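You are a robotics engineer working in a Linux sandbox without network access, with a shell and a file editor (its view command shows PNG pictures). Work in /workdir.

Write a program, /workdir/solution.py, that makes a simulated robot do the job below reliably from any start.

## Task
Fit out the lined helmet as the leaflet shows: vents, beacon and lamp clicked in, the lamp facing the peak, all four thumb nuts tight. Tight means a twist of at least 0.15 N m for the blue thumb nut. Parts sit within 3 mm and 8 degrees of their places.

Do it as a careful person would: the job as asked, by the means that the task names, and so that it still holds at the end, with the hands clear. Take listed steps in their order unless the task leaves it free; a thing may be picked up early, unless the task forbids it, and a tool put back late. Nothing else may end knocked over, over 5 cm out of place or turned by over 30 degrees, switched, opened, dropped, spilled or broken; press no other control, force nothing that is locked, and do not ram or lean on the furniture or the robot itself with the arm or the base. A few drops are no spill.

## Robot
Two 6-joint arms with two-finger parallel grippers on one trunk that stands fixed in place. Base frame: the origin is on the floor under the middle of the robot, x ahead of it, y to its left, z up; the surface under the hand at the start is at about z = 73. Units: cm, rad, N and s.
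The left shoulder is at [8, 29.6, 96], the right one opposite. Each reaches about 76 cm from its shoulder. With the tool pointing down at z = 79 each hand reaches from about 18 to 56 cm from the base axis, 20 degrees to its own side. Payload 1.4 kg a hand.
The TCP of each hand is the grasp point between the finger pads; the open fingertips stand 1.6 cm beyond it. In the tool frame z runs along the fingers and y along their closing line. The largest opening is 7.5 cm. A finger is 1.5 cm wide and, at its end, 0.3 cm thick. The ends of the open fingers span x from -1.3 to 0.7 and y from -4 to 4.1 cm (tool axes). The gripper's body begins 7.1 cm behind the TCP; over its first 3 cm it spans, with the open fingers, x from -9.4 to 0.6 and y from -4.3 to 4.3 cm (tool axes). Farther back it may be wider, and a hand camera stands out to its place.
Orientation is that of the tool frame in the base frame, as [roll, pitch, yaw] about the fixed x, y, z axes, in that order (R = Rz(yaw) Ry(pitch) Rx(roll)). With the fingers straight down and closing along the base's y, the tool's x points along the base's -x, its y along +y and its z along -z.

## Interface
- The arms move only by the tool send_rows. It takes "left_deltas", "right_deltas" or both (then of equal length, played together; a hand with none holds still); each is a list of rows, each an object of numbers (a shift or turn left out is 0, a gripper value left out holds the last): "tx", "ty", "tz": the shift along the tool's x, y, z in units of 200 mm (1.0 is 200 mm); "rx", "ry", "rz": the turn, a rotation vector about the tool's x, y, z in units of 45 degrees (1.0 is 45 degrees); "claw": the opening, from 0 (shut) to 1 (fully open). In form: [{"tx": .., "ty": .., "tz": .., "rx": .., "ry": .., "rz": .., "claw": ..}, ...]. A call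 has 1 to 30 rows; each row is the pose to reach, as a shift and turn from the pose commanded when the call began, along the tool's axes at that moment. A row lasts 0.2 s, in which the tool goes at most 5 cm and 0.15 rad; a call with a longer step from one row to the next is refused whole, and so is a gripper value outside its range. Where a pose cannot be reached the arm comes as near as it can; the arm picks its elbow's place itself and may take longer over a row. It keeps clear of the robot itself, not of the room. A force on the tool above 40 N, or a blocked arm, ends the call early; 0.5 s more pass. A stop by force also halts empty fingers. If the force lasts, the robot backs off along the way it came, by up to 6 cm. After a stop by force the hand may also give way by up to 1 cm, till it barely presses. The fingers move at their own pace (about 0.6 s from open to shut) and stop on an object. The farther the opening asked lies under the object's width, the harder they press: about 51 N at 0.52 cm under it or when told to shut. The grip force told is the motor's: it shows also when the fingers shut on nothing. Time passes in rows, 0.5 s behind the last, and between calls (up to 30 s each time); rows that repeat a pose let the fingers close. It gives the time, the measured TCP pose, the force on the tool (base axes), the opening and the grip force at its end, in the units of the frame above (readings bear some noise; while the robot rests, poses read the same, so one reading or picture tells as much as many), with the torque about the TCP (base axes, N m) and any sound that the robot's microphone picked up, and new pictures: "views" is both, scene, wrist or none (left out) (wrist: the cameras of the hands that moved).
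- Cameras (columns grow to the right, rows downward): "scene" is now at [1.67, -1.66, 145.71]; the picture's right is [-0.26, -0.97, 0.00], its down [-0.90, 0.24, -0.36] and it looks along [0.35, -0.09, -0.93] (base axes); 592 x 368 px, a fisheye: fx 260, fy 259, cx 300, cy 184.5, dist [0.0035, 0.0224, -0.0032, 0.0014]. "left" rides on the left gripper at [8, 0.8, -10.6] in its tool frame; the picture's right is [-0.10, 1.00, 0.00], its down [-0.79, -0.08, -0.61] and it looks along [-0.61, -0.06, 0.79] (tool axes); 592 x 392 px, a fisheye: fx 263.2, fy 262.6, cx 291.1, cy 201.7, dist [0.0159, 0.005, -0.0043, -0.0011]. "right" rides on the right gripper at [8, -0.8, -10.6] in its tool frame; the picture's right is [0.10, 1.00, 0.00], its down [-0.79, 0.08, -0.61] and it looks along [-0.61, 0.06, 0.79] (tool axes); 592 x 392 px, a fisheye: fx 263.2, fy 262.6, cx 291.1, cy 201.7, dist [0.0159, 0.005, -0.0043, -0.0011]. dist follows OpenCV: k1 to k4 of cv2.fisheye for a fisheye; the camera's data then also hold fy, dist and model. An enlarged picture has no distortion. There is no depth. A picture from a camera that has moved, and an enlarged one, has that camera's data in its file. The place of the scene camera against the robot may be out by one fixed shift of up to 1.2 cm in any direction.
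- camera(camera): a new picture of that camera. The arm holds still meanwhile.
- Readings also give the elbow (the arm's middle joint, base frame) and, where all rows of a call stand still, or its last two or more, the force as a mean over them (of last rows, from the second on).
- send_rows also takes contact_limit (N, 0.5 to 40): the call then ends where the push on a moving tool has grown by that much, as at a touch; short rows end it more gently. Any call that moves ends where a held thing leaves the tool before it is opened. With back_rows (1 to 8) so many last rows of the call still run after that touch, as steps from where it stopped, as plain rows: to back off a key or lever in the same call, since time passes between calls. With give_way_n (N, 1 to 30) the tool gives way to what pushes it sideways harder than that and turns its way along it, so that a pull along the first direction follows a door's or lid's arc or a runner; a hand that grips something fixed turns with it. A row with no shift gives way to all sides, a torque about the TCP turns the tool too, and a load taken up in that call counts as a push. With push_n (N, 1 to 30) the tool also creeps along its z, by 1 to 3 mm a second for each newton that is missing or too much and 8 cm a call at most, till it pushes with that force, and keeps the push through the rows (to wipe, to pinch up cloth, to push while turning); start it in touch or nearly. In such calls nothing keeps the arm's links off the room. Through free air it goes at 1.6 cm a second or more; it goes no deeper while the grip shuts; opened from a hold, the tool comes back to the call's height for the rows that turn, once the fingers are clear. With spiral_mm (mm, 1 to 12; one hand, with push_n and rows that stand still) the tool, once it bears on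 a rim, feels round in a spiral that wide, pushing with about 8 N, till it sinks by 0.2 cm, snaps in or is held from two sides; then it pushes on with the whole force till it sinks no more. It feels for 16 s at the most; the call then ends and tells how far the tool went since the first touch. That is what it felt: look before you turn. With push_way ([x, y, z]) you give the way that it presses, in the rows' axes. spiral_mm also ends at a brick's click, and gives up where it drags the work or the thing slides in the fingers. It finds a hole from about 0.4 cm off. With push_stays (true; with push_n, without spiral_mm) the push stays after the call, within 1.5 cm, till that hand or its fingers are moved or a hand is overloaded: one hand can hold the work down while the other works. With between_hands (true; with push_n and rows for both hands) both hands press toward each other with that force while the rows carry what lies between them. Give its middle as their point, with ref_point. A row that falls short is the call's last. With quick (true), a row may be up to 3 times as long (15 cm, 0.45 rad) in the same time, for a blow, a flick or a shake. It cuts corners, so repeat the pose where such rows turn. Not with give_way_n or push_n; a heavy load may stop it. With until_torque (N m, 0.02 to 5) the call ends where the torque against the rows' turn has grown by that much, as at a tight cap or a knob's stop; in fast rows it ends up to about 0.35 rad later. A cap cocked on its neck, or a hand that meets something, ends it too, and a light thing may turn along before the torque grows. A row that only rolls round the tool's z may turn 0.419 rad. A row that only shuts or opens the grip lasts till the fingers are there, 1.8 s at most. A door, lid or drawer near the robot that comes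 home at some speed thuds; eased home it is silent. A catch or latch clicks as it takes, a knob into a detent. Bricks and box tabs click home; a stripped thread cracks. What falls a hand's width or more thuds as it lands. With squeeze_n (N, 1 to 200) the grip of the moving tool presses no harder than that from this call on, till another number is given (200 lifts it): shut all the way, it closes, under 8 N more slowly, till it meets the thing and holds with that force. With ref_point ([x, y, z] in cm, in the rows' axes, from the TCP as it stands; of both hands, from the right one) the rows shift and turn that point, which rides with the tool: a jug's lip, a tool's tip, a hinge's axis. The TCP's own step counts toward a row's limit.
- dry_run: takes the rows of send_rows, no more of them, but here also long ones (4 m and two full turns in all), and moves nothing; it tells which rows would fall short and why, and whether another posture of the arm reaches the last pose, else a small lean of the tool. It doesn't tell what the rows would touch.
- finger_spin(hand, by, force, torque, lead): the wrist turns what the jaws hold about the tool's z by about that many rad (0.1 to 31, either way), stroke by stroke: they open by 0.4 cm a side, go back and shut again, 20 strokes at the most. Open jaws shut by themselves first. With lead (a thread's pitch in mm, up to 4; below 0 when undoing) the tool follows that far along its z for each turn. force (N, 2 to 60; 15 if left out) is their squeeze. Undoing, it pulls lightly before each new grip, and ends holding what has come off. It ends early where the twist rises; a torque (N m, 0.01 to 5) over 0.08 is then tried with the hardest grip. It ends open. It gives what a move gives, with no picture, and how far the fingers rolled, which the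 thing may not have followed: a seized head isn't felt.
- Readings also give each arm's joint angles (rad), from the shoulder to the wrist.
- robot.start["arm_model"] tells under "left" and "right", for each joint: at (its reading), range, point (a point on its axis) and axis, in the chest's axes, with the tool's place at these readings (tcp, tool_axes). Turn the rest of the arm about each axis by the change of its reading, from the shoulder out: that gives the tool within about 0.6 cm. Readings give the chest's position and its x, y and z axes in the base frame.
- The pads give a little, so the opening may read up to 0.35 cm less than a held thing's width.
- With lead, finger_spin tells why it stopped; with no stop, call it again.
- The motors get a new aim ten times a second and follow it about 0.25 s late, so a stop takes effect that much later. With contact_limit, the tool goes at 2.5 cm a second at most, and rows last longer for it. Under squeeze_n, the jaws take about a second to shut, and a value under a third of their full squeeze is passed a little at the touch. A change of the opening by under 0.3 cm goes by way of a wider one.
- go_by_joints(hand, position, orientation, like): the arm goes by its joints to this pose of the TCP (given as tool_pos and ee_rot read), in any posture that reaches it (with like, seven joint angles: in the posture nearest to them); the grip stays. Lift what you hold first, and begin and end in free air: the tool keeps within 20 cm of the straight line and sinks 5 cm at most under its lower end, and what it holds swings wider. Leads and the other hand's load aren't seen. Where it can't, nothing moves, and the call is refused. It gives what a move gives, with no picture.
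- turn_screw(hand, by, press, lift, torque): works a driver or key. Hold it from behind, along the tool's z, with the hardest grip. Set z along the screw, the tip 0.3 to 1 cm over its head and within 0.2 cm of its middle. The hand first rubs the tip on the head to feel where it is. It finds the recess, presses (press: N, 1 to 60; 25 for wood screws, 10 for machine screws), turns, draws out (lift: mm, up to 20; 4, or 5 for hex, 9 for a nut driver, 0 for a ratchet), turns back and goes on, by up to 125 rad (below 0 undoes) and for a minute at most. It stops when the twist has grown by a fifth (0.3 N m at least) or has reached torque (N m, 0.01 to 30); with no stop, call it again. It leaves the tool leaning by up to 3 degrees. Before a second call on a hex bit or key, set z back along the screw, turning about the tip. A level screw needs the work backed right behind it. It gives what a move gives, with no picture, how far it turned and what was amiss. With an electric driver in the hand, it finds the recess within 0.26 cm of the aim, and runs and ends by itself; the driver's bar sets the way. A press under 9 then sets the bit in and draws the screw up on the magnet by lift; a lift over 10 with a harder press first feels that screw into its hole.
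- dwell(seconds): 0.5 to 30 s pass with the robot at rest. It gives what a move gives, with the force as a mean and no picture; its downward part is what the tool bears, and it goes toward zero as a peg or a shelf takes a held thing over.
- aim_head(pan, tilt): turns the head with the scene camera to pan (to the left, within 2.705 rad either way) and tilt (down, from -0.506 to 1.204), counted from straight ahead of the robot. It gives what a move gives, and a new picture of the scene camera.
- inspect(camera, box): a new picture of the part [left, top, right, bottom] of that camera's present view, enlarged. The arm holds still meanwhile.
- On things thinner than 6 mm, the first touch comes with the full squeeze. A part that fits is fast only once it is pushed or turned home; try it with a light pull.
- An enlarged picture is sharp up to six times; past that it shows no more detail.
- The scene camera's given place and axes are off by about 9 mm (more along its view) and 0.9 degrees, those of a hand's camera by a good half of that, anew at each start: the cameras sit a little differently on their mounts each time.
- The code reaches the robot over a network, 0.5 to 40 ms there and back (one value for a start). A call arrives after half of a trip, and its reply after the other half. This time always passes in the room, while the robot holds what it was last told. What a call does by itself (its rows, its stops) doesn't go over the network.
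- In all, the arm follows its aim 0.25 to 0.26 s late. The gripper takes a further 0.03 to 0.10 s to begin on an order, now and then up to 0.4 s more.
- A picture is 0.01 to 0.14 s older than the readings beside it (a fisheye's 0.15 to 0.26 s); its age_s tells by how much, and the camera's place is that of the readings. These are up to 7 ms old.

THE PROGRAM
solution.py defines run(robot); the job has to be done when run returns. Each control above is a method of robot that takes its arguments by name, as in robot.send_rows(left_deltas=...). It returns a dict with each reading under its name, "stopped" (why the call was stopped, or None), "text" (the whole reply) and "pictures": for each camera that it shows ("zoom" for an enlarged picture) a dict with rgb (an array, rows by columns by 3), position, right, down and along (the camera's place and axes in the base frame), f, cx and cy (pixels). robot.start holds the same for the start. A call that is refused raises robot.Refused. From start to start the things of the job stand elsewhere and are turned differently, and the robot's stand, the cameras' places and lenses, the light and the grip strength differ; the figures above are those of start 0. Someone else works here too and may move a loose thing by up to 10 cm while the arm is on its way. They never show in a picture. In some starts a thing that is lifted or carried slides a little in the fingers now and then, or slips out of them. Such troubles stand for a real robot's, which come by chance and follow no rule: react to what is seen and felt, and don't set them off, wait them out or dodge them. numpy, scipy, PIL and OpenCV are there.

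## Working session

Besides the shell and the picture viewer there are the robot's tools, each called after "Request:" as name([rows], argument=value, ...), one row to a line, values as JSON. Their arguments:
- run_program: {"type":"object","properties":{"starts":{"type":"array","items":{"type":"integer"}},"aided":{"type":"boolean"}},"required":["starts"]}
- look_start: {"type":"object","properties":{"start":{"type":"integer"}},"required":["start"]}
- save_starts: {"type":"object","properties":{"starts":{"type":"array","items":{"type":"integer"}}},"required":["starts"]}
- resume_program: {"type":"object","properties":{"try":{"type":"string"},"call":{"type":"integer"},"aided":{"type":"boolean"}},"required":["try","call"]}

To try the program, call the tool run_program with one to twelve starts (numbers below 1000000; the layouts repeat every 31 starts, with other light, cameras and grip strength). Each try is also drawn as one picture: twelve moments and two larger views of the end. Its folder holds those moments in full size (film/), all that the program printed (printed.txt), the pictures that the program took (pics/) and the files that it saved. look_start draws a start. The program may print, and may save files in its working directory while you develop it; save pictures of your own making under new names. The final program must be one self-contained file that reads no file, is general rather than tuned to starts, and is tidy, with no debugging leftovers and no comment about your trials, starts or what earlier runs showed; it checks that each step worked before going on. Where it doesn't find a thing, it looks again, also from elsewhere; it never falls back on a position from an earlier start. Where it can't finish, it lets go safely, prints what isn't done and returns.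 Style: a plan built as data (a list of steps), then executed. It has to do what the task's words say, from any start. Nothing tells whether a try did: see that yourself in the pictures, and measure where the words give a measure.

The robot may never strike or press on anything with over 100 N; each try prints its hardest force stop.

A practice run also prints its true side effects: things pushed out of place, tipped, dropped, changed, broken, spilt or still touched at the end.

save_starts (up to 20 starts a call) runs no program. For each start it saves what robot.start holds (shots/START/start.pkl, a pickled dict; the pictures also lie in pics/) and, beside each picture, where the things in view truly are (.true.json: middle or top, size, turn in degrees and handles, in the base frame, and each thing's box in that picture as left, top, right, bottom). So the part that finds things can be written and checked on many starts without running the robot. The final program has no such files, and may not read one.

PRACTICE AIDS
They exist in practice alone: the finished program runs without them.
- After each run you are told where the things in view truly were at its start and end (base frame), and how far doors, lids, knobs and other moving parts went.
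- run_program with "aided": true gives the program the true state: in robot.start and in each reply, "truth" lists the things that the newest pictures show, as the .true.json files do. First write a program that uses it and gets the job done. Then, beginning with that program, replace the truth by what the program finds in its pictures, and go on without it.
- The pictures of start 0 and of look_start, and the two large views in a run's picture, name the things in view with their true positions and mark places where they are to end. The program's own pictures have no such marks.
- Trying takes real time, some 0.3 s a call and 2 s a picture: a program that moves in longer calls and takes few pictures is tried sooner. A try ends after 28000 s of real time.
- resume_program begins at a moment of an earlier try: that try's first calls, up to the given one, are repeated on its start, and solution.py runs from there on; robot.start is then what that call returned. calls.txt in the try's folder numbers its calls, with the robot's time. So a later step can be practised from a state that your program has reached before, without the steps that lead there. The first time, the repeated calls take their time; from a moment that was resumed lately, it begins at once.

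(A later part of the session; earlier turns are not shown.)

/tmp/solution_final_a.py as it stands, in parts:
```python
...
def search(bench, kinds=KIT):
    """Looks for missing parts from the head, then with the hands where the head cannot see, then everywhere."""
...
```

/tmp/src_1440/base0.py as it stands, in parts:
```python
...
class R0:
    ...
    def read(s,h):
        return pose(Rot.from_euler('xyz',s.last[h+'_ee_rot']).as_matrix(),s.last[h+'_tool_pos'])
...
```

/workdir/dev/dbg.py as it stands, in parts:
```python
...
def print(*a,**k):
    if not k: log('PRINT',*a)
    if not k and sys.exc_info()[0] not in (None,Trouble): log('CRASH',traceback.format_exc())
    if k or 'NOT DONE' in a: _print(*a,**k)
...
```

```bash
cd /workdir && cat tools/mont.py; ls runs/032_start23/pics/*.png | xargs -n1 basename | sed 's/.png//' | tr '\n' ' ' | cut -c1-3000; cat dev/dbg.py | head -170
```

```text
#!/usr/bin/env python3
import sys
from PIL import Image, ImageDraw
def mont(out, files, cols=2, w=None, label=True):
    ims=[Image.open(f).convert('RGB') if isinstance(f,str) else Image.fromarray(f) for f in files]
    if w: ims=[i.resize((w,int(i.height*w/i.width)),Image.LANCZOS) for i in ims]
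    W=max(i.width for i in ims); rows=[ims[k:k+cols] for k in range(0,len(ims),cols)]
    H=sum(max(i.height for i in r) for r in rows)
    o=Image.new('RGB',(W*cols,H)); y=0; n=0
    d=ImageDraw.Draw(o)
    for r in rows:
        for k,i in enumerate(r):
            o.paste(i,(k*W,y))
            if label and isinstance(files[n],str): d.text((k*W+3,y+3),'/'.join(files[n].split('/')[-3:]),fill=(255,0,255))
            n+=1
        y+=max(i.height for i in r)
    o.save(out)
if __name__=='__main__':
    mont(sys.argv[1], sys.argv[4:], int(sys.argv[2]), int(sys.argv[3]) or None)
000_left 000_right 000_scene 006_scene 008_scene 009_zoom 010_zoom 011_zoom 012_zoom 013_zoom 014_zoom 015_zoom 016_zoom 018_zoom 019_zoom 020_zoom 021_zoom 023_zoom 024_zoom 025_zoom 026_zoom 028_zoom 029_zoom 033_zoom 035_zoom 037_zoom 041_zoom 045_zoom 048_zoom 052_zoom 056_zoom 060_zoom 063_zoom 068_zoom 073_zoom 079_zoom 084_zoom 089_zoom 091_zoom 093_zoom 097_zoom 100_zoom 104_zoom 107_zoom 111_zoom 114_zoom 118_zoom 123_zoom 127_zoom 132_zoom 137_zoom 145_zoom 147_zoom 150_zoom 152_zoom 157_zoom 163_zoom 169_zoom 183_zoom 184_zoom 201_zoom 203_zoom 205_zoom 207_zoom 209_zoom 215_zoom 218_zoom 220_zoom 222_zoom 224_zoom 226_zoom 228_zoom 242_zoom 246_zoom 248_zoom 250_zoom 252_zoom 254_zoom 256_zoom 258_zoom 263_zoom 278_zoom 281_zoom 283_zoom 285_zoom 290_zoom 294_zoom 296_zoom 298_zoom 300_zoom 302_zoom 304_zoom 307_zoom 319_zoom 321_zoom 323_zoom 326_zoom 331_zoom 334_zoom 336_zoom 338_zoom 340_zoom 342_zoom 355_zoom 356_zoom 358_zoom 359_zoom 360_zoom 361_zoom 364_zoom 365_zoom 370_zoom 374_zoom 377_zoom 381_zoom 384_zoom 387_zoom 391_zoom 396_zoom 400_zoom 401_zoom 402_zoom 403_zoom 404_zoom 405_zoom 406_zoom 407_zoom 411_zoom 415_zoom 420_zoom 423_zoom 426_zoom 429_zoom 432_zoom 436_zoom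 440_zoom 445_zoom 446_zoom 447_zoom 448_zoom 449_zoom 450_zoom 451_zoom 452_zoom 455_zoom 459_zoom 465_zoom 468_zoom 473_zoom 476_zoom 480_zoom 484_zoom 487_zoom 492_zoom 493_zoom 494_zoom 495_zoom 496_zoom 497_zoom 498_zoom 499_zoom 502_zoom 506_zoom 511_zoom 514_zoom 515_zoom 516_zoom 517_zoom 520_zoom 523_zoom 526_zoom 529_zoom 533_zoom 537_zoom 538_zoom 539_zoom 540_zoom 541_zoom 542_zoom 543_zoom 544_zoom 547_zoom 551_zoom 555_zoom 559_zoom 563_zoom 567_zoom 570_zoom 573_zoom 576_zoom 580_zoom 581_zoom 582_zoom 583_zoom 584_zoom 585_zoom 586_zoom 587_zoom 590_zoom 595_zoom 599_zoom 602_zoom 606_zoom 610_zoom 614_zoom 619_zoom 622_zoom 626_zoom 627_zoom 628_zoom 629_zoom 630_zoom 631_zoom 632_zoom 633_zoom 636_zoom 640_zoom 645_zoom 650_zoom 654_zoom 657_zoom 660_zoom 663_zoom 668_zoom 673_zoom 674_zoom 675_zoom 676_zoom 677_zoom 678_zoom 679_zoom 680_zoom 683_zoom 688_zoom 692_zoom 695_zoom 698_zoom 701_zoom 704_zoom 707_zoom 710_zoom 
import time, pickle, traceback, sys
cv2.setNumThreads(1)
np.set_printoptions(suppress=True,precision=2,linewidth=200,legacy='1.25')
_LOG=open('log.txt','w'); _N=[0,0,0.]; _T0=time.process_time()
def log(*a): print(f'[{_N[1]} t{_N[2]:.0f} c{time.process_time()-_T0:.0f}]',*a,file=_LOG,flush=True)
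_CALLS=[]; _ARMS=[]
class Spy:
    def __init__(s,r): s._r=r; s.start=r.start; s.Refused=r.Refused; s.last=r.start; s.truth=r.start.get('truth')
    def __getattr__(s,n):
        def f(**kw):
            x=getattr(s._r,n)(**kw); _N[1]+=1; _N[2]=x.get('t',_N[2]); s.last=x
            _CALLS.append((_N[1],n,{k:v for k,v in x.items() if k not in ('pictures','text','truth')},[a.aim for a in _ARMS],[a.load and a.load.kind.name for a in _ARMS]))
            if x.get('truth'): s.truth=x['truth']
            if x.get('stopped'): log('STOP',x['stopped'])
            extra=[l for l in x['text'].split('\n') if any(w in l.lower() for w in ('sound','click','thud','leant','crack','heard','reach','slid','slip'))]
            if extra: log('TEXT',extra)
            return x
        return f
def overlay(p,shape,T,name,blockers=(),size=400):
    P,n,a,b,_f=outline(moved(shape,T),p,blockers)
    if len(P)<3: im=cv2.resize(p.rgb,(size,size))
    else:
        u=p.project(P); c=(u.min(0)+u.max(0))/2; k=size/(np.ptp(u,axis=0).max()*1.3+30)
        im=cv2.warpAffine(p.rgb,np.c_[np.eye(2)*k,size/2-k*c],(size,size),flags=cv2.INTER_CUBIC)
        for x in (u-c)*k+size/2: cv2.circle(im,tuple(int(v) for v in (x*8).round()),7,(0,255,0),-1,cv2.LINE_AA,3)
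    cv2.putText(im,f'{_N[0]} {name}',(4,14),0,.5,(255,0,255),1); cv2.imwrite(f'o{_N[0]:03d}.jpg',im[:,:,::-1]); _N[0]+=1; return f'o{_N[0]-1}'
def wrap(name):
    def deco(g):
        if '.' in name: c,m=name.split('.'); c=globals()[c]; f=getattr(c,m); setattr(c,m,lambda *a,**k:g(f,*a,**k))
        else: f=globals()[name]; globals()[name]=lambda *a,**k:g(f,*a,**k)
    return deco
def desc(kind,T): return f"{kind.name} {carry(T,kind.middle)} tilt {angle(T[:3,2],Z)/DEG:.0f} yaw {np.arctan2(T[1,0],T[0,0])/DEG:.0f}"
def dd(s): return np.r_[s[:3],s[3:]/DEG]
@wrap('locate')
def _(f,kind,picture,point,search,blockers,*a):
    r=f(kind,picture,point,search,blockers,*a); log('locate',desc(kind,r.frame),f'sup {r.support:.2f} n{r.edges}',overlay(picture,kind.shape,r.frame,f'{kind.name} {r.support:.2f}',blockers)); return r
@wrap('is_gone')
def _(f,thing,picture,blockers,least=.75):
    r=f(thing,picture,blockers,least)
    if in_sight(picture,thing,blockers): log(' still',thing.kind.name,thing.middle,least,round(Patch(picture, thing.kind, thing.middle, 0.5, blockers).match(thing.frame[:3, :3])[0],2),'GONE' if r else '')
    return r
@wrap('plan_shove')
def _(f,bench,thing,shifts,hands):
    r=f(bench,thing,shifts,hands); log('SHOVE?',desc(thing.kind,thing.frame),[(a.name[0],bool(l)) for a,l in hands],*[np.r_[s[:2],c] for c,s in shifts[:2]],*([r.arm.name,r.way*r.length,'z',r.tool[:3,2]] if r.cost<99 else []),f'cost {r.cost:.1f}'); return r
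_SH=[0]
@wrap('shove')
def _(f,bench,thing,push,leeway):
    _SH[0]=(bench,thing)
    try: f(bench,thing,push,leeway)
    finally: _SH[0]=0
@wrap('Arm.glide')
def _(f,arm,goal,*a,**k):
    f(arm,goal,*a,**k)
    if _SH[0]:
        bench,thing=_SH[0]; log(' SHOVING',dd(step_between(goal,arm.tool)),'F',arm.wrench[:3],f's{_N[1]}')
        if SHOVE_PICS: n=_N[1]; cv2.imwrite(f's{n}.jpg',np.hstack([cv2.resize(c.look(ball(thing.middle,7)).rgb,(400,400)) for c in (arm,bench)])[...,::-1])
SHOVE_PICS=False
@wrap('search')
def _(f,bench,kinds=KIT):
    log('SEARCH',[k.name for k in kinds if bench.missing(k)]); return f(bench,kinds)
@wrap('vantage')
def _(f,bench,arm,thing,tool,opening):
    r=f(bench,arm,thing,tool,opening)
    if r is tool or norm(r-tool)>1e-6: log(' vantage','NONE' if r is tool else dd(step_between(tool,r)))
    return r
@wrap('fetch')
def _(f,bench,*a):
    save((bench,_STEP[0])); return f(bench,*a)
_STEP=[0]
@wrap('seek_helmet')
def _(f,picture,guess,spread,blockers=()):
    r=f(picture,guess,spread,blockers); log('seek_helmet',dd(step_between(guess@pose(CROWN),r.frame@pose(CROWN))),f'sup {r.support:.2f} n{r.edges}',overlay(picture,HELMET,r.frame,f'helmet {r.support:.2f}',blockers)); return r
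@wrap('Calibration.learn')
def _(f,c,seen,true):
    f(c,seen,true); r=c.misfit(c.errors)[39:].reshape(-1,3)*.1
    if len(seen): log('learn',c.arm.name,np.mean(true,0),'err',np.mean(seen,0)-np.mean(true,0),'after',r[-len(seen):].mean(0),'rms',r.std().round(3))
@wrap('plan_chain')
def _(f,bench,thing,*a,**k):
    r=f(bench,thing,*a,**k)
    if np.isinf(r.cost): log('PLAN none',desc(thing.kind,thing.frame)); return r
    T=thing.frame@r.grasp; U=r.target@r.grasp; pit=lambda T:np.arctan2(-T[2,0],-T[2,2])/DEG
    log('PLAN',desc(thing.kind,thing.frame),r.arm.name,f'w{r.width} cost {r.cost:.1f} pitch {pit(T):.0f}->{pit(U):.0f}','seat' if r.is_last else 'REST',desc(thing.kind,r.target)); return r
@wrap('refit')
def _(f,thing,picture,spread,blockers,axes=np.eye(3),start=None):
    r=f(thing,picture,spread,blockers,axes,start); m=pose(thing.kind.middle); log(' refit',dd(np.kron(np.eye(2),axes.T)@step_between(thing.frame@m,r.frame@m)),f'sup {r.support:.2f} n{r.edges}',overlay(picture,thing.kind.shape,r.frame,f'refit {r.support:.2f}',blockers)); return r
@wrap('refind_helmet')
def _(f,picture,guess,fitted,spread,blockers=()):
    r=f(picture,guess,fitted,spread,blockers)
    log(' helmet',dd(step_between(guess@pose(CROWN),r.frame@pose(CROWN))),f'sup {r.support:.2f} n{r.edges}',overlay(picture,HELMET+[s for t in fitted for s in t.shape],r.frame,f'helmet {r.support:.2f}',blockers))
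    return r
@wrap('offset')
def _(f,b,a,t):
    r=f(b,a,t); log(' offset',r,'F',a.wrench[:3]); return r
@wrap('Arm.inch')
def _(f,arm,point,shift,joints):
    p=carry(inv(arm.tool),point); r=f(arm,point,shift,joints); log(' inch',np.array(shift),'got',carry(arm.tool,p)-point); return r
@wrap('Arm.grip')
def _(f,arm,*a,**k):
    r=f(arm,*a,**k)
    if not _TW: log(' grip',np.round(a,1),k,arm.opening)
_TW=[]
@wrap('Arm.twist')
def _(f,arm):
    r=f(arm)
    if _TW[-1][0]!=_N[1]: _TW.append((_N[1],r,arm.side,arm.joints,arm.aim,arm.wrench,arm.opening))
    return r
@wrap('measure')
def _(f,b,a,thing,*spread):
    r=f(b,a,thing,*spread); log('measure',thing.kind.name,r[0][:3,3],f'tilt {angle(r[0][:3,2],Z)/DEG:.0f}','tw',' '.join(f'{100*t[1]:.0f}' for t in _TW[measure.k:])); measure.k=len(_TW); return r
measure.k=0
@wrap('bear_down')
def _(f,arm,way,forces):
    t=arm.tool; f(arm,way,forces); log('BEAR',way,'got',dd(step_between(t,arm.tool)),'pitch',round(np.arctan2(-t[2,0],-t[2,2])/DEG),'snap' in arm.heard)
@wrap('plan_hold')
def _(f,*a):
    log('REPRESS'); return f(*a)
@wrap('plan_stroke')
def _(f,*a):
    arm,S=f(*a); log('STROKE',arm.name,(len(S)-1)*7.5,'pitch',round(np.arctan2(-S[0,2,0],-S[0,2,2])/DEG)); return arm,S
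@wrap('tighten')
def _(f,*a):
    save((a[0],_STEP[0])); _TW.append((0,0)); measure.k=1
    try: f(*a)
    finally: log('END tw',' '.join(f'{100*t[1]:.0f}' for t in _TW[measure.k:])); pickle.dump(_TW[1:],open(f'tw{_N[1]}.pkl','wb')); _TW.clear()
@wrap('carry_out')
def _(f,bench,step,**k):
    n=[i for i,s in enumerate(PLAN) if s is step]; log('STEP',step.title)
    if n and n[0]>2: save((bench,n[0])); _STEP[0]=n[0]
    if step.skill.__name__=='calibrate': step.skill=calibrate
    if step.skill is fit_part and step.details[0] is NUT: step.details=(*step.details[:3],tighten)
    return f(bench,step,**k)
_print=print
def print(*a,**k):
    if not k: log('PRINT',*a)
    if not k and sys.exc_info()[0] not in (None,Trouble): log('CRASH',traceback.format_exc())
    if k or 'NOT DONE' in a: _print(*a,**k)
RESUME=STOP=None
Arm.pops=[]; Arm.shunned=[]; Bench.misses=0
@wrap('run')
def _(f,robot):
    global Bench,PLAN
    robot=Spy(robot)
    try:
        b,n=restore(RESUME,robot) if RESUME else (Bench(robot),0); skip=PLAN[STOP or 99:]; _ARMS[:]=b.arms; due=PLAN[n:STOP]
        for _ in range(34):
            if not due: break
            if not carry_out(b,due[0],attempts=5):
                k=PLAN.index(due[0]); print('NOT DONE',due[0].title); skip+=[PLAN[j] for j in {9:[10,11,15],12:[13,14]}.get(k,[])+[k]]
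                if k<3: break
                carry_out(b,Step("clear the hands",make_safe,()))
            b.heed_pops(); due=[s for s in PLAN if (s in due[1:] or s.is_undone(b)) and s not in skip]
        carry_out(b,Step("clear the hands",make_safe,()))
    except BaseException: log('CRASH',traceback.format_exc()); raise
    log('FIN'); pickle.dump(_CALLS,open('calls.pkl','wb'))
_KINDS={k.name:k for k in (VENT,BEACON,NUT,LAMP,RAIL,PEAK)}
def save(obj,name=None):
    class P(pickle.Pickler):
        def persistent_id(s,o):
            if isinstance(o,Kind): return o.name
            if isinstance(o,Spy): return 'robot'
            if isinstance(o,type) and globals().get(o.__name__) is o and o.__module__==Kind.__module__: return 'class '+o.__name__
    with open(name or f'ck{_N[1]}.pkl','wb') as f: P(f).dump((obj,_N))
def restore(path,robot):
    class U(pickle.Unpickler):
        def persistent_load(s,n): return robot if n=='robot' else globals()[n[6:]] if n.startswith('class ') else _KINDS[n]
    obj,n=U(open(path,'rb')).load(); _N[:]=n; return obj
```

```bash
cd /workdir/runs/032_start23/pics && python3 /workdir/tools/mont.py /tmp/m.jpg 8 200 $(for n in 123 127 132 137 145 147 150 152 157 163 169 183 184 201 203 205 207 209 215 218 228 242 246 248 250 252 258 263 278 281 283 285 290 294 296 307 319 321 323 326 331 334 342 355 356 358 359 360; do echo ${n}_zoom.png; done)
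```

```text
(no output)
```

View /tmp/m.jpg

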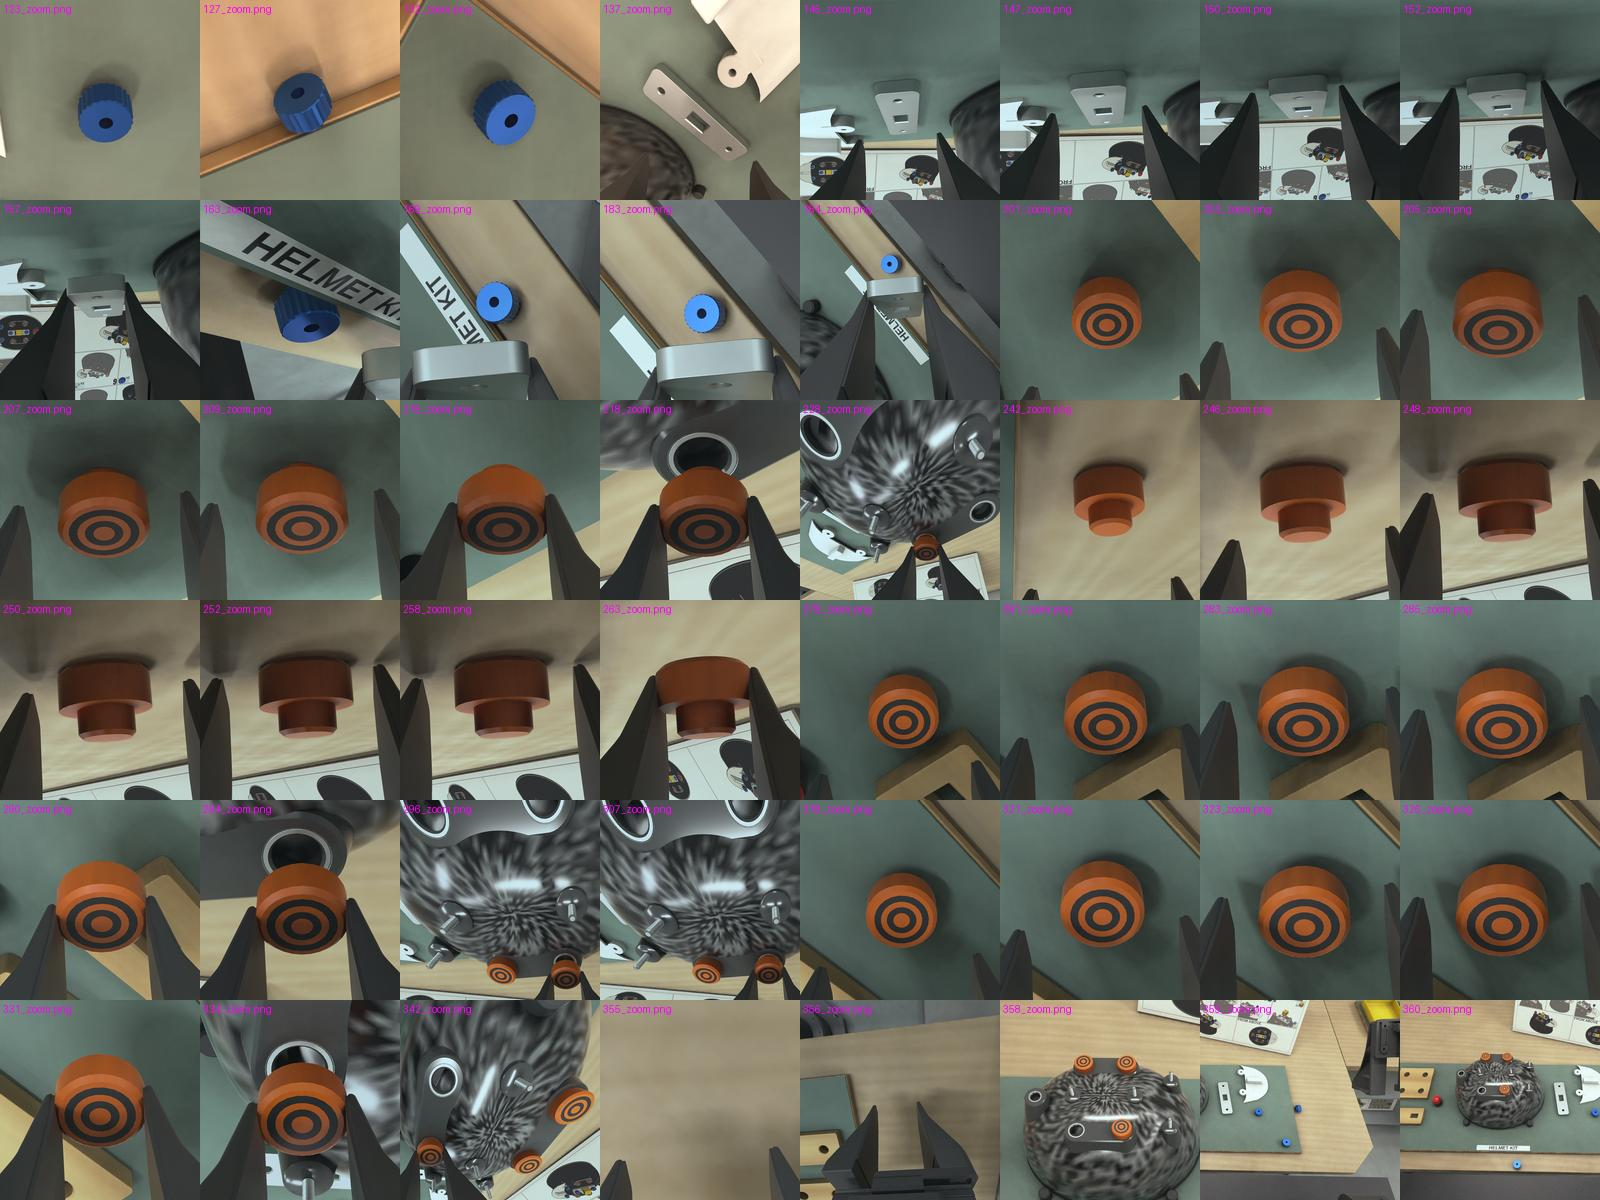

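```bash
cd /workdir && sed -n 235,262p runs/032_start23/calls.txt | tr '\n' ';'; echo; sed -n 328,336p runs/032_start23/calls.txt | tr '\n' ';'; echo; cat runs/032_start23/pics/355_zoom.json | tr -d '\n ' | cut -c1-400; echo; ls runs/032_start25/pics/*.png | xargs -n1 basename | sed 's/_zoom.png//' | tr '\n' ' ' | cut -c1-400; echo; ls runs/032_start26/pics/*.png | xargs -n1 basename | sed 's/_zoom.png//' | sort -n | tail -130 | tr '\n' ' '; python3 tools/mont.py /tmp/m.jpg 2 800 runs/032_start23/film/06_385s.png runs/032_start23/film/07_534s.png runs/032_start25/pics/010_zoom.png runs/032_start23/pics/356_zoom.png
```

```text
235 436.7 s send_rows;236 437.7 s send_rows;237 438.6 s send_rows;238 439.6 s send_rows;239 441.9 s send_rows;240 442.9 s dwell;241 449.4 s send_rows;242 450.4 s dwell;243 451.1 s go_by_joints;244 451.2 s inspect;245 454.3 s send_rows;246 454.3 s inspect;247 456.1 s send_rows;248 456.2 s inspect;249 457.4 s send_rows;250 457.4 s inspect;251 459.4 s send_rows;252 460.7 s send_rows;253 463.0 s send_rows;254 464.0 s dwell;255 464.1 s inspect;256 468.5 s send_rows;257 469.5 s dwell;258 470.5 s dwell;259 470.6 s inspect;260 471.9 s send_rows;261 471.9 s inspect;262 473.1 s send_rows;
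328 564.6 s send_rows;329 568.5 s send_rows;330 569.6 s dwell;331 569.6 s inspect;332 574.5 s send_rows;333 578.5 s send_rows;334 579.5 s dwell;335 579.5 s inspect;336 585.7 s send_rows;
{"position":[25.73,53.23,92.26],"right":[0.09,0.9957,-0.0198],"down":[0.9537,-0.0804,0.2897],"along":[0.2869,-0.045,-0.9569],"f":1374.0,"cx":299.5,"cy":616.6,"age_s":0.217}

000_left.png 000_right.png 000_scene.png 006_scene.png 008_scene.png 009 010 011 012 013 014 015 016 018 019 020 021 022 024 025 026 027 031 033 035 040 044 048 051 055 059 063 068 073 079 080 081 087 092 094 096 100 104 107 111 115 118 122 127 131 137 144 146 149 151 153 158 162 164 166 168 170 172 174 176 179 191 193 195 197 203 207 209 211 213 215 218 220 222 234 236 238 243 247 249 251 253 255

850 854 856 858 860 866 869 871 873 875 877 879 881 883 885 891 895 928 955 981 1008 1031 1035 1037 1040 1042 1044 1054 1055 1056 1057 1058 1062 1066 1068 1070 1072 1074 1079 1082 1095 1096 1097 1098 1103 1105 1107 1109 1111 1116 1119 1121 1123 1125 1127 1129 1131 1134 1140 1145 1149 1150 1151 1152 1156 1162 1163 1164 1165 1169 1175 1176 1177 1178 1182 1198 1214 1231 1247 1263 1279 1296 1312 1328 1344 1361 1377 1393 1409 1426 1448 1449 1450 1451 1454 1470 1487 1503 1519 1535 1551 1568 1584 1600 1616 1633 1649 1665 1681 1697 1720 1721 1722 1723 1726 1742 1758 1774 1790 1807 1823 1839 1855 1871 1888 1904 1920 1936 1952 1968 
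```

View /tmp/m.jpg

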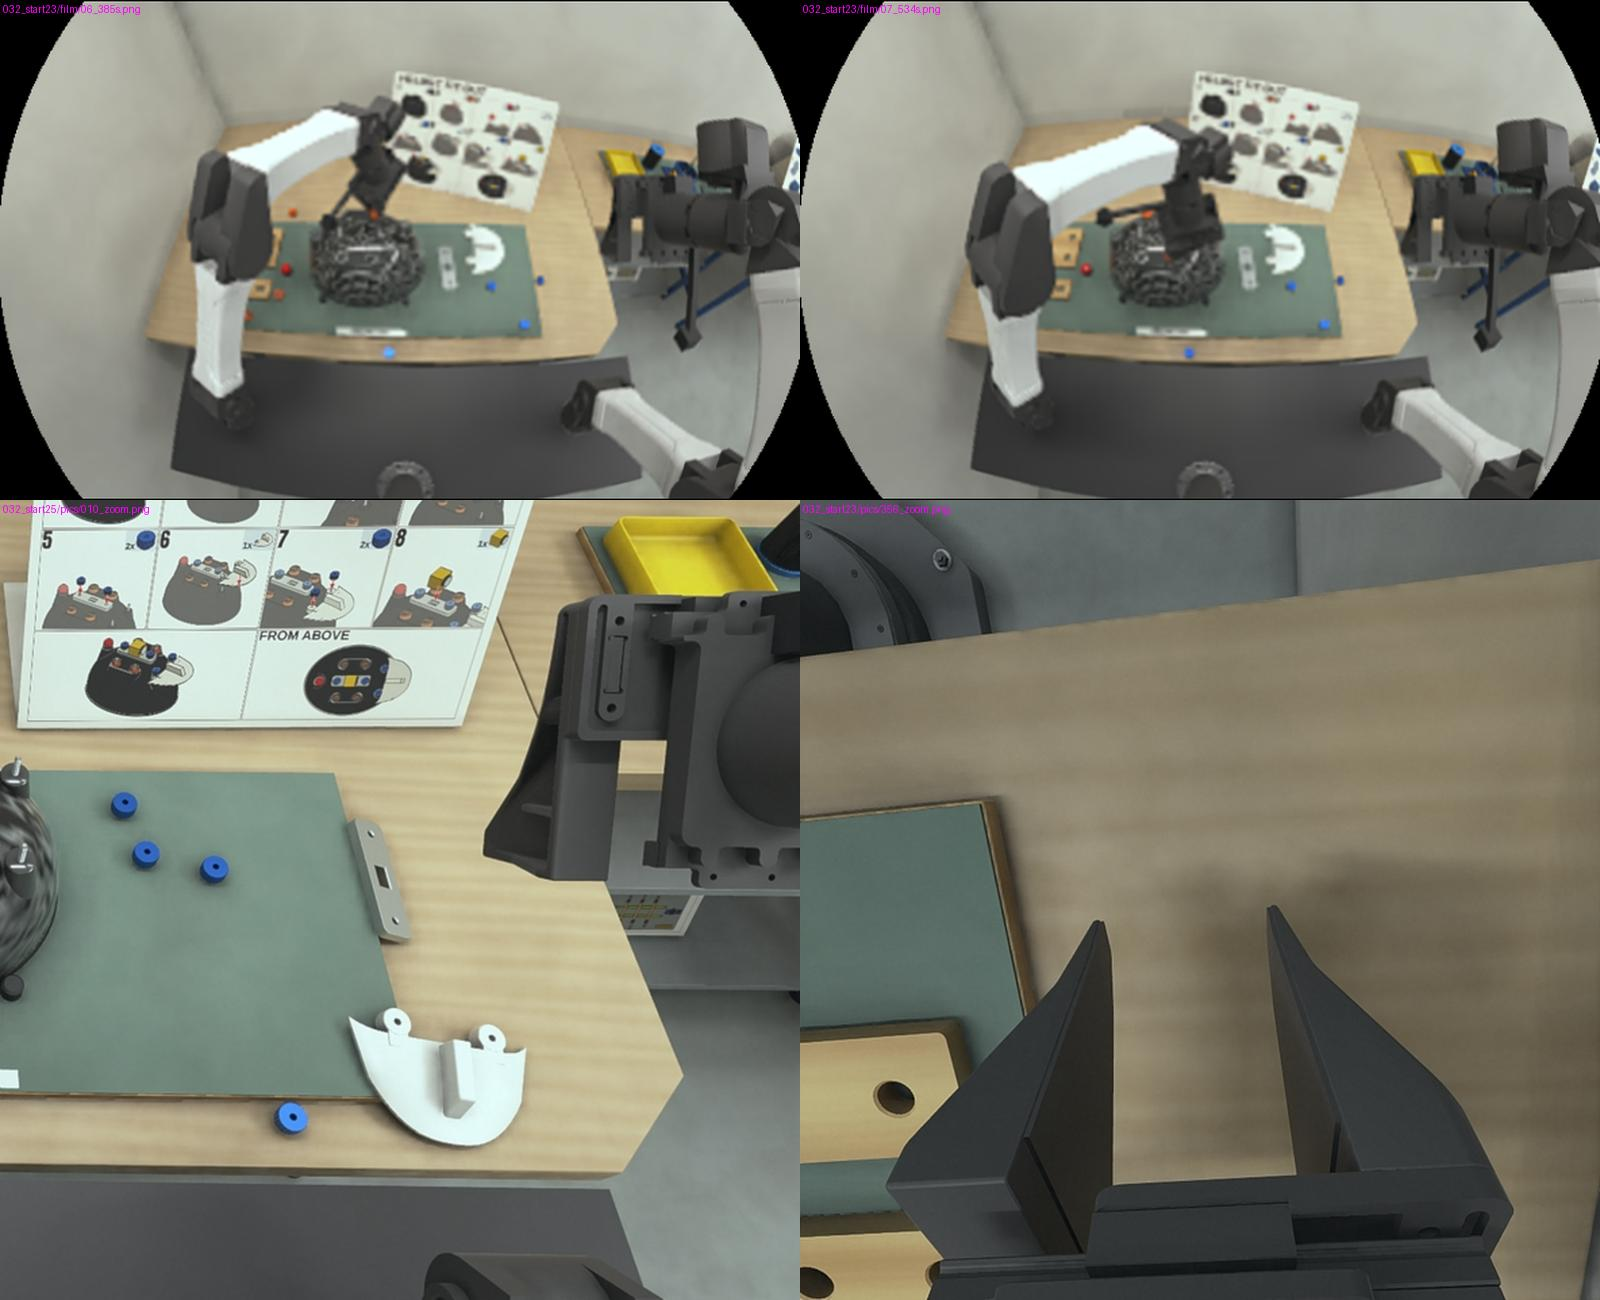

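```bash
cd /workdir; cd runs/032_start26/pics && python3 /workdir/tools/mont.py /tmp/m.jpg 6 260 $(for n in 1035 1044 1054 1062 1074 1079 1082 1103 1116 1119 1121 1134 1140 1145 1149 1156 1169 1182 1198 1426 1448 1454 1726 1968; do echo ${n}_zoom.png; done)
```

```text
(no output)
```

View /tmp/m.jpg

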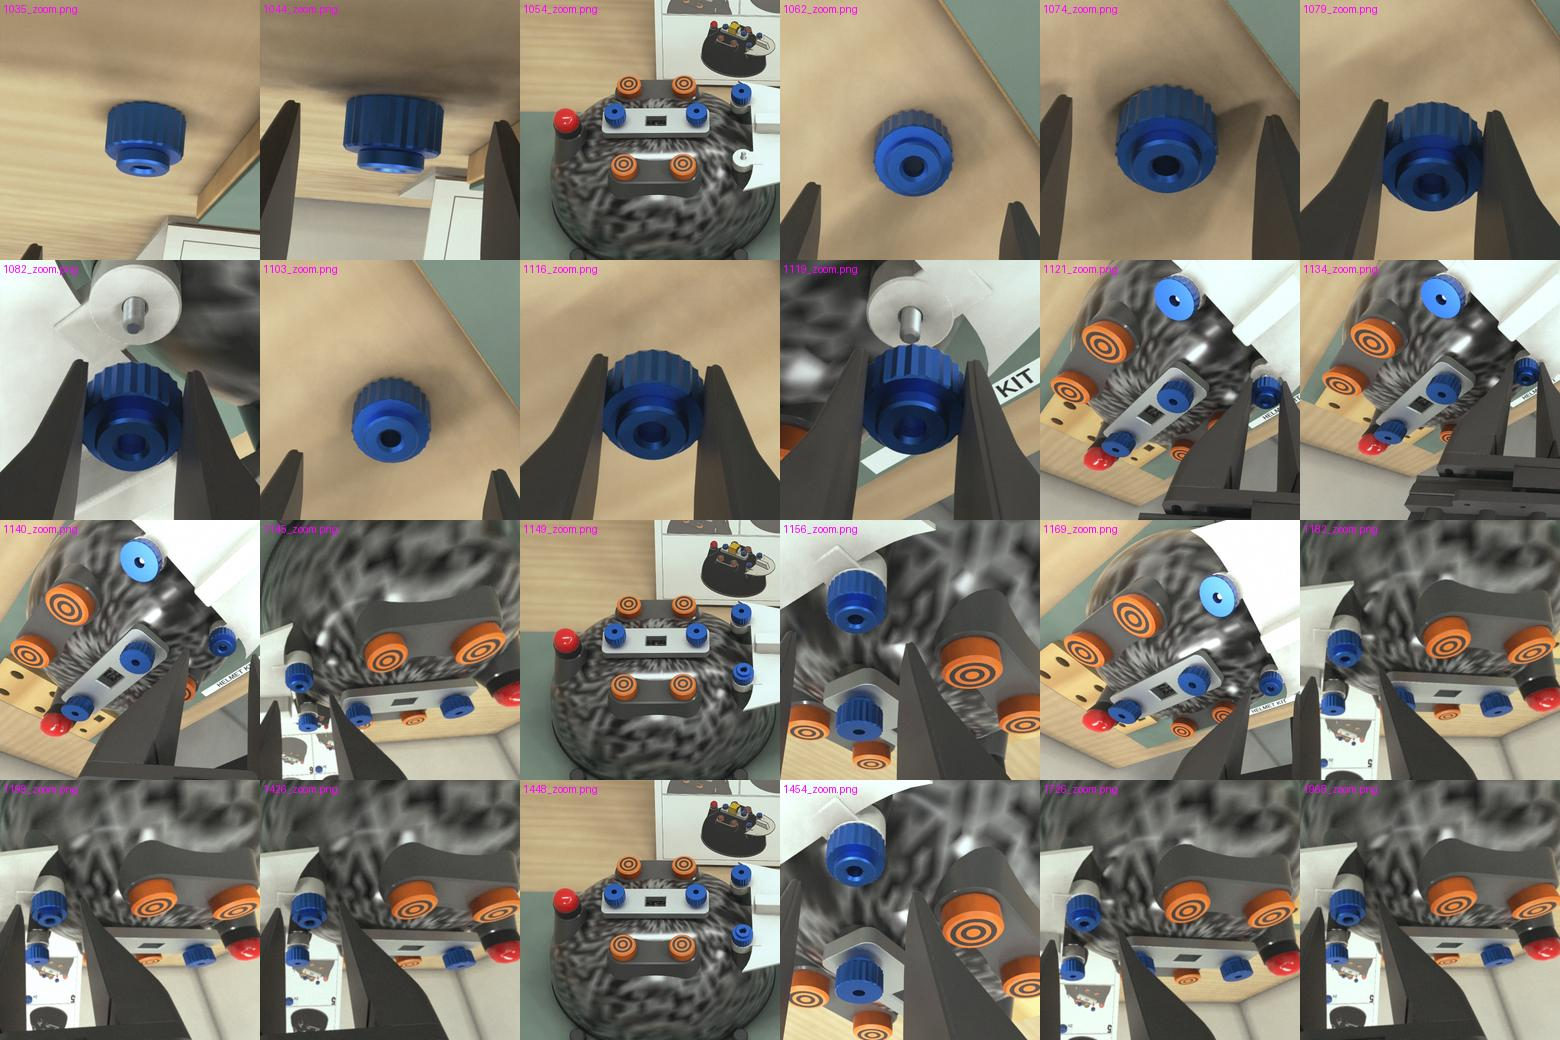

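```bash
cd /workdir; cat tools/off.py tools/hard.py tools/lay.py; ls shots | tr '\n' ' '; cat > /tmp/rest.py <<'E'
import glob,re,numpy as np
rows=[]
for f in sorted(glob.glob('/workdir/runs/0[23]*/log.txt')):
    if int(f.split('/')[-2][:3])<24: continue
    L=open(f).read().split('\n')
    for i,l in enumerate(L):
        m=re.search(r'PLAN (.*?) \[.*(left|right) w(\S+) .*pitch (\S+) REST .*?\[(.*?)\] tilt (\d+) yaw (\S+)',l)
        if not m: continue
        kind=m[1]; p=np.array(m[5].split(),float); picked=False
        for l2 in L[i+1:]:
            if 'squeeze' in l2: picked=True; t0=int(re.search(r' t(\d+)',l2)[1])
            if not picked and ('PLAN' in l2 or 'PRINT' in l2): break
            if picked and 'PRINT' in l2: print(f.split('/')[-2],kind,m[6],'w',m[3],l2[-40:]); break
            n=re.search(r't(\d+) c\d+\] locate '+kind+r' \[(.*?)\] tilt (\d+).*sup (\S+)',l2)
            if picked and n:
                q=np.array(n[2].split(),float); rows.append((kind,m[6],m[3],np.linalg.norm((q-p)[:2]).round(1),n[3],float(n[4]),int(n[1])-t0,p[:2],f.split('/')[-2])); break
import collections
g=collections.defaultdict(list)
for r in rows: g[r[:3]].append(r)
for k,v in sorted(g.items()): print(k,len(v),' '.join(f"{r[3]}"+('' if abs(int(r[4])-int(k[1]))<12 else f'/{r[4]}')+('?' if r[5]<.45 else '') for r in v))
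E
python3 /tmp/rest.py
```

```text
import sys,glob,pickle,time; sys.path.insert(0,'/workdir/tools')
exec(compile(''.join(open(f).read() for f in sorted(glob.glob('/workdir/src/[a-z]_*.py'))),'/workdir/solution.py','exec'))
from mont import mont
np.set_printoptions(suppress=True,precision=2,linewidth=200,legacy='1.25')
class Fake: start=pickle.load(open('/workdir/shots/0/start.pkl','rb'))
def restore(path,robot=None):
    K={k.name:k for k in (VENT,BEACON,NUT,LAMP,RAIL,PEAK)}
    class U(pickle.Unpickler):
        def persistent_load(s,n): return robot if n=='robot' else globals()[n[6:]] if n.startswith('class ') else K[n]
    return U(open(path,'rb')).load()[0]
def pit(T): return round(np.arctan2(-T[2,0],-T[2,2])/DEG)
import json,re
def pic(run,call,frame=np.eye(4)):
    C=[int(l.split()[0]) for l in open(f'/workdir/runs/{run}/calls.txt') if l.strip().endswith('inspect')]
    F=sorted(glob.glob(f'/workdir/runs/{run}/pics/*_zoom.png'),key=lambda f:int(f.split('/')[-1].split('_')[0])); assert len(C)==len(F),(len(C),len(F))
    f=F[C.index(call)]; d=json.load(open(f[:-3]+'json')); d['rgb']=cv2.imread(f)[...,::-1]; return Picture(d,frame)
def cks(run): return sorted(int(re.findall(r'ck(\d+)',f)[0]) for f in glob.glob(f'/workdir/runs/{run}/ck*.pkl'))
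def ck(run,call=0): return restore(f"/workdir/runs/{run}/ck{max([c for c in cks(run) if c<=call] or cks(run)[:1])}.pkl")

Arm.pops=[]; Arm.shunned=[]; Bench.misses=0
def view(run,call,k,load=None):
    "bench, arm k with its joints at the inspect call, and that picture"
    bench,_=ck(run,call); arm=bench.arms[k]; C={c[0]:c for c in pickle.load(open(f'/workdir/runs/{run}/calls.pkl','rb'))}; m=call
    while 'left_width' not in C[m][2]: m-=1
    arm.note({**C[m][2],'text':''}); arm.load=load
    return bench,arm,pic(run,call,arm.camera)
def dd(s): return np.r_[s[:3],s[3:]/DEG]
exec(open('/workdir/tools/off.py').read())
def up(k,x,y,z=0): return Thing(k,k.lying(np.eye(3),np.array([x,y,z])))
def cases():
    for s,t in [(1,up(VENT,16.5,7.6)),(2,up(VENT,16.9,3.9)),(2,up(NUT,15.5,-7.7)),(3,up(NUT,14.4,-0.8)),(7,up(VENT,15.07,4.7)),(9,BEACON),(12,up(VENT,13.9,-5.9)),(12,up(NUT,-19.8,-31.7)),(13,up(NUT,-20.8,-38.4)),(13,up(NUT,-20.3,-6.6)),(14,up(VENT,16.3,9.1)),(14,up(VENT,11.9,30.4,1.2)),(14,RAIL),(15,up(VENT,13.8,-4.1))]:
        b=restore(sorted(glob.glob(f'/workdir/runs/019_start{s}/ck*.pkl'))[0])[0]
        if isinstance(t,Kind): t=b.lying_about(t)[0]
        b.loose=[o for o in b.loose if norm(o.middle-t.middle)>2 and o.middle[2]>0]+[t]; yield s,b,t
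def seat_of(k): return [s.details[1] for s in PLAN[4:-1] if s.details[0] is k][0]
import json,glob
S={'vent plug':'V','red beacon':'B','blue thumb nut':'N','helmet lamp':'L','lamp rail':'R','helmet peak':'P','lined helmet':'H'}
for s in range(16):
    T={}
    for f in glob.glob(f'shots/{s}/pics/*.true.json'):
        for t in json.load(open(f))['things']: T[(t['name'],tuple(t['centre']))]=t
    o=[]
    for k in 'HVBLNRP':
        for t in T.values():
            if S.get(t['name'])==k: o.append(f"{k}{t['centre'][0]:.0f},{t['centre'][1]:.0f}"+(f"t{t['tilt']}" if t['tilt']>2 else '')+(f"y{t['yaw']:.0f}" if k in 'LP' else ''))
    print(s,' '.join(o))
0 1 10 11 12 13 14 15 2 229 230 232 261 292 3 4 5 6 7 8 9 024_start124 thumb nut 0 w 2.2 1 required positional argument: 'spread'
024_start127 vent 90 w 2.6 1 required positional argument: 'spread'
024_start133 thumb nut 0 w 2.2 1 required positional argument: 'spread'
026_start19 beacon 90 w 2.8  the beacon: out of the left arm's reach
026_start200 vent 0 w 2.6 r rear vent: the fingers missed the vent
028_start292 rail 0 w 3.2 e commanded pose is now the measured one
028_start292 thumb nut 0 w 2.2 : the left arm was stopped: out of reach
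030_start248 peak 0 w 1.45 e commanded pose is now the measured one
030_start291 vent 0 w 2.6  front vent: out of the left arm's reach
030_start354 thumb nut 0 w 2.2 e commanded pose is now the measured one
('beacon', '42', '2.8') 8 0.4 0.6 0.3 0.2 0.3 0.3 0.2 0.3
('beacon', '42', '3') 1 0.1
('beacon', '90', '2.8') 10 0.4 0.3 0.5 0.2 0.2 0.1 0.2 0.2/103 0.1/102 0.5
('lamp', '0', '3.4') 3 0.2 0.2 0.5
('lamp', '0', '3.85') 12 0.5 0.2 0.5 0.2 0.2 0.1 0.4 0.1 0.4 0.6 0.2 0.1
('lamp', '90', '3.4') 4 0.1 0.3 0.2 0.1
('lamp', '90', '3.8') 5 0.0 0.3 0.3 0.7 0.4
('peak', '0', '1.45') 48 0.2 0.3 0.2 0.2 0.1 0.1 0.3 0.1 0.1 0.0 0.0 0.1 0.2 0.3 0.1 0.2 0.1 0.2 0.4 0.2 0.1 0.3 0.1 0.1 0.2 0.1 0.4 0.2 0.1 0.3 0.1 0.2 0.1 0.1 0.1 0.1 0.1 0.1 0.5 0.4 0.4 0.2 0.1 0.2 0.3 0.1 0.2 0.1
('rail', '0', '3.2') 34 0.3 0.3 0.3 0.5 0.4 0.4 0.3 0.3 0.2 0.5 0.2 0.2 0.3 0.1 0.6 0.3 0.3 0.4 0.3 0.3 0.5 6.6 0.1 0.4 0.3 0.3 0.5 0.6 0.2 0.4 0.5 0.3 0.4 0.4
('thumb nut', '0', '2.2') 9 0.7 33.7 0.2 0.1 19.3 0.3 15.6 19.3 0.4
('thumb nut', '48', '2.2') 10 0.5 0.4 16.7/89 0.7 1.0/1 0.4 0.2 12.8/89 0.6 0.4
('thumb nut', '48', '2.3') 1 57.7/0
('vent', '0', '2.6') 41 0.4 29.0 0.1 42.4 0.2 0.6 0.1 7.0 32.5 13.4 0.5 29.1 0.1 0.3 3.2/59? 0.0 29.0 0.2 18.8 0.5 32.4 13.5 0.2 0.2 0.1 0.3 27.9/90 0.2 18.8 29.1 0.1 0.1 0.2 30.0 0.1 0.3 27.9/90 0.1 32.3 13.4 0.3
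('vent', '180', '2.6') 1 12.2/1
('vent', '54', '2.6') 20 30.8/0 0.2 0.3 0.3 12.1 31.7/0 38.3 0.5 11.8/90 0.3 51.3/1 0.2 0.1 0.1 0.3 0.3 12.2 31.9/0 38.3 0.2
('vent', '90', '1.9') 3 17.8 0.0 0.0
('vent', '90', '2.6') 25 33.7/0 0.1 68.3/0 43.1/179 0.4 0.3 33.6/0 31.5/179 0.5 34.0/179 6.1/0 0.5 28.5/0 41.3 0.6 0.4 0.3 33.7/0 31.4/179 0.5 36.5/178 6.2/0 0.5 48.2 0.3
```

Request:
save_starts(starts=[16,17,18,19,20,21,22,23,24,25,26,27,28,29,30])

```text
shots/16: start.pkl, pics/000_scene.true.json, pics/000_right.true.json, pics/000_left.true.json
shots/17: start.pkl, pics/000_scene.true.json, pics/000_right.true.json, pics/000_left.true.json
shots/18: start.pkl, pics/000_scene.true.json, pics/000_right.true.json, pics/000_left.true.json
shots/19: start.pkl, pics/000_scene.true.json, pics/000_right.true.json, pics/000_left.true.json
shots/20: start.pkl, pics/000_scene.true.json, pics/000_right.true.json, pics/000_left.true.json
shots/21: start.pkl, pics/000_scene.true.json, pics/000_right.true.json, pics/000_left.true.json
shots/22: start.pkl, pics/000_scene.true.json, pics/000_right.true.json, pics/000_left.true.json
shots/23: start.pkl, pics/000_scene.true.json, pics/000_right.true.json, pics/000_left.true.json
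shots/24: start.pkl, pics/000_scene.true.json, pics/000_right.true.json, pics/000_left.true.json
shots/25: start.pkl, pics/000_scene.true.json, pics/000_right.true.json, pics/000_left.true.json
shots/26: start.pkl, pics/000_scene.true.json, pics/000_right.true.json, pics/000_left.true.json
shots/27: start.pkl, pics/000_scene.true.json, pics/000_right.true.json, pics/000_left.true.json
shots/28: start.pkl, pics/000_scene.true.json, pics/000_right.true.json, pics/000_left.true.json
shots/29: start.pkl, pics/000_scene.true.json, pics/000_right.true.json, pics/000_left.true.json
shots/30: start.pkl, pics/000_scene.true.json, pics/000_right.true.json, pics/000_left.true.json
```

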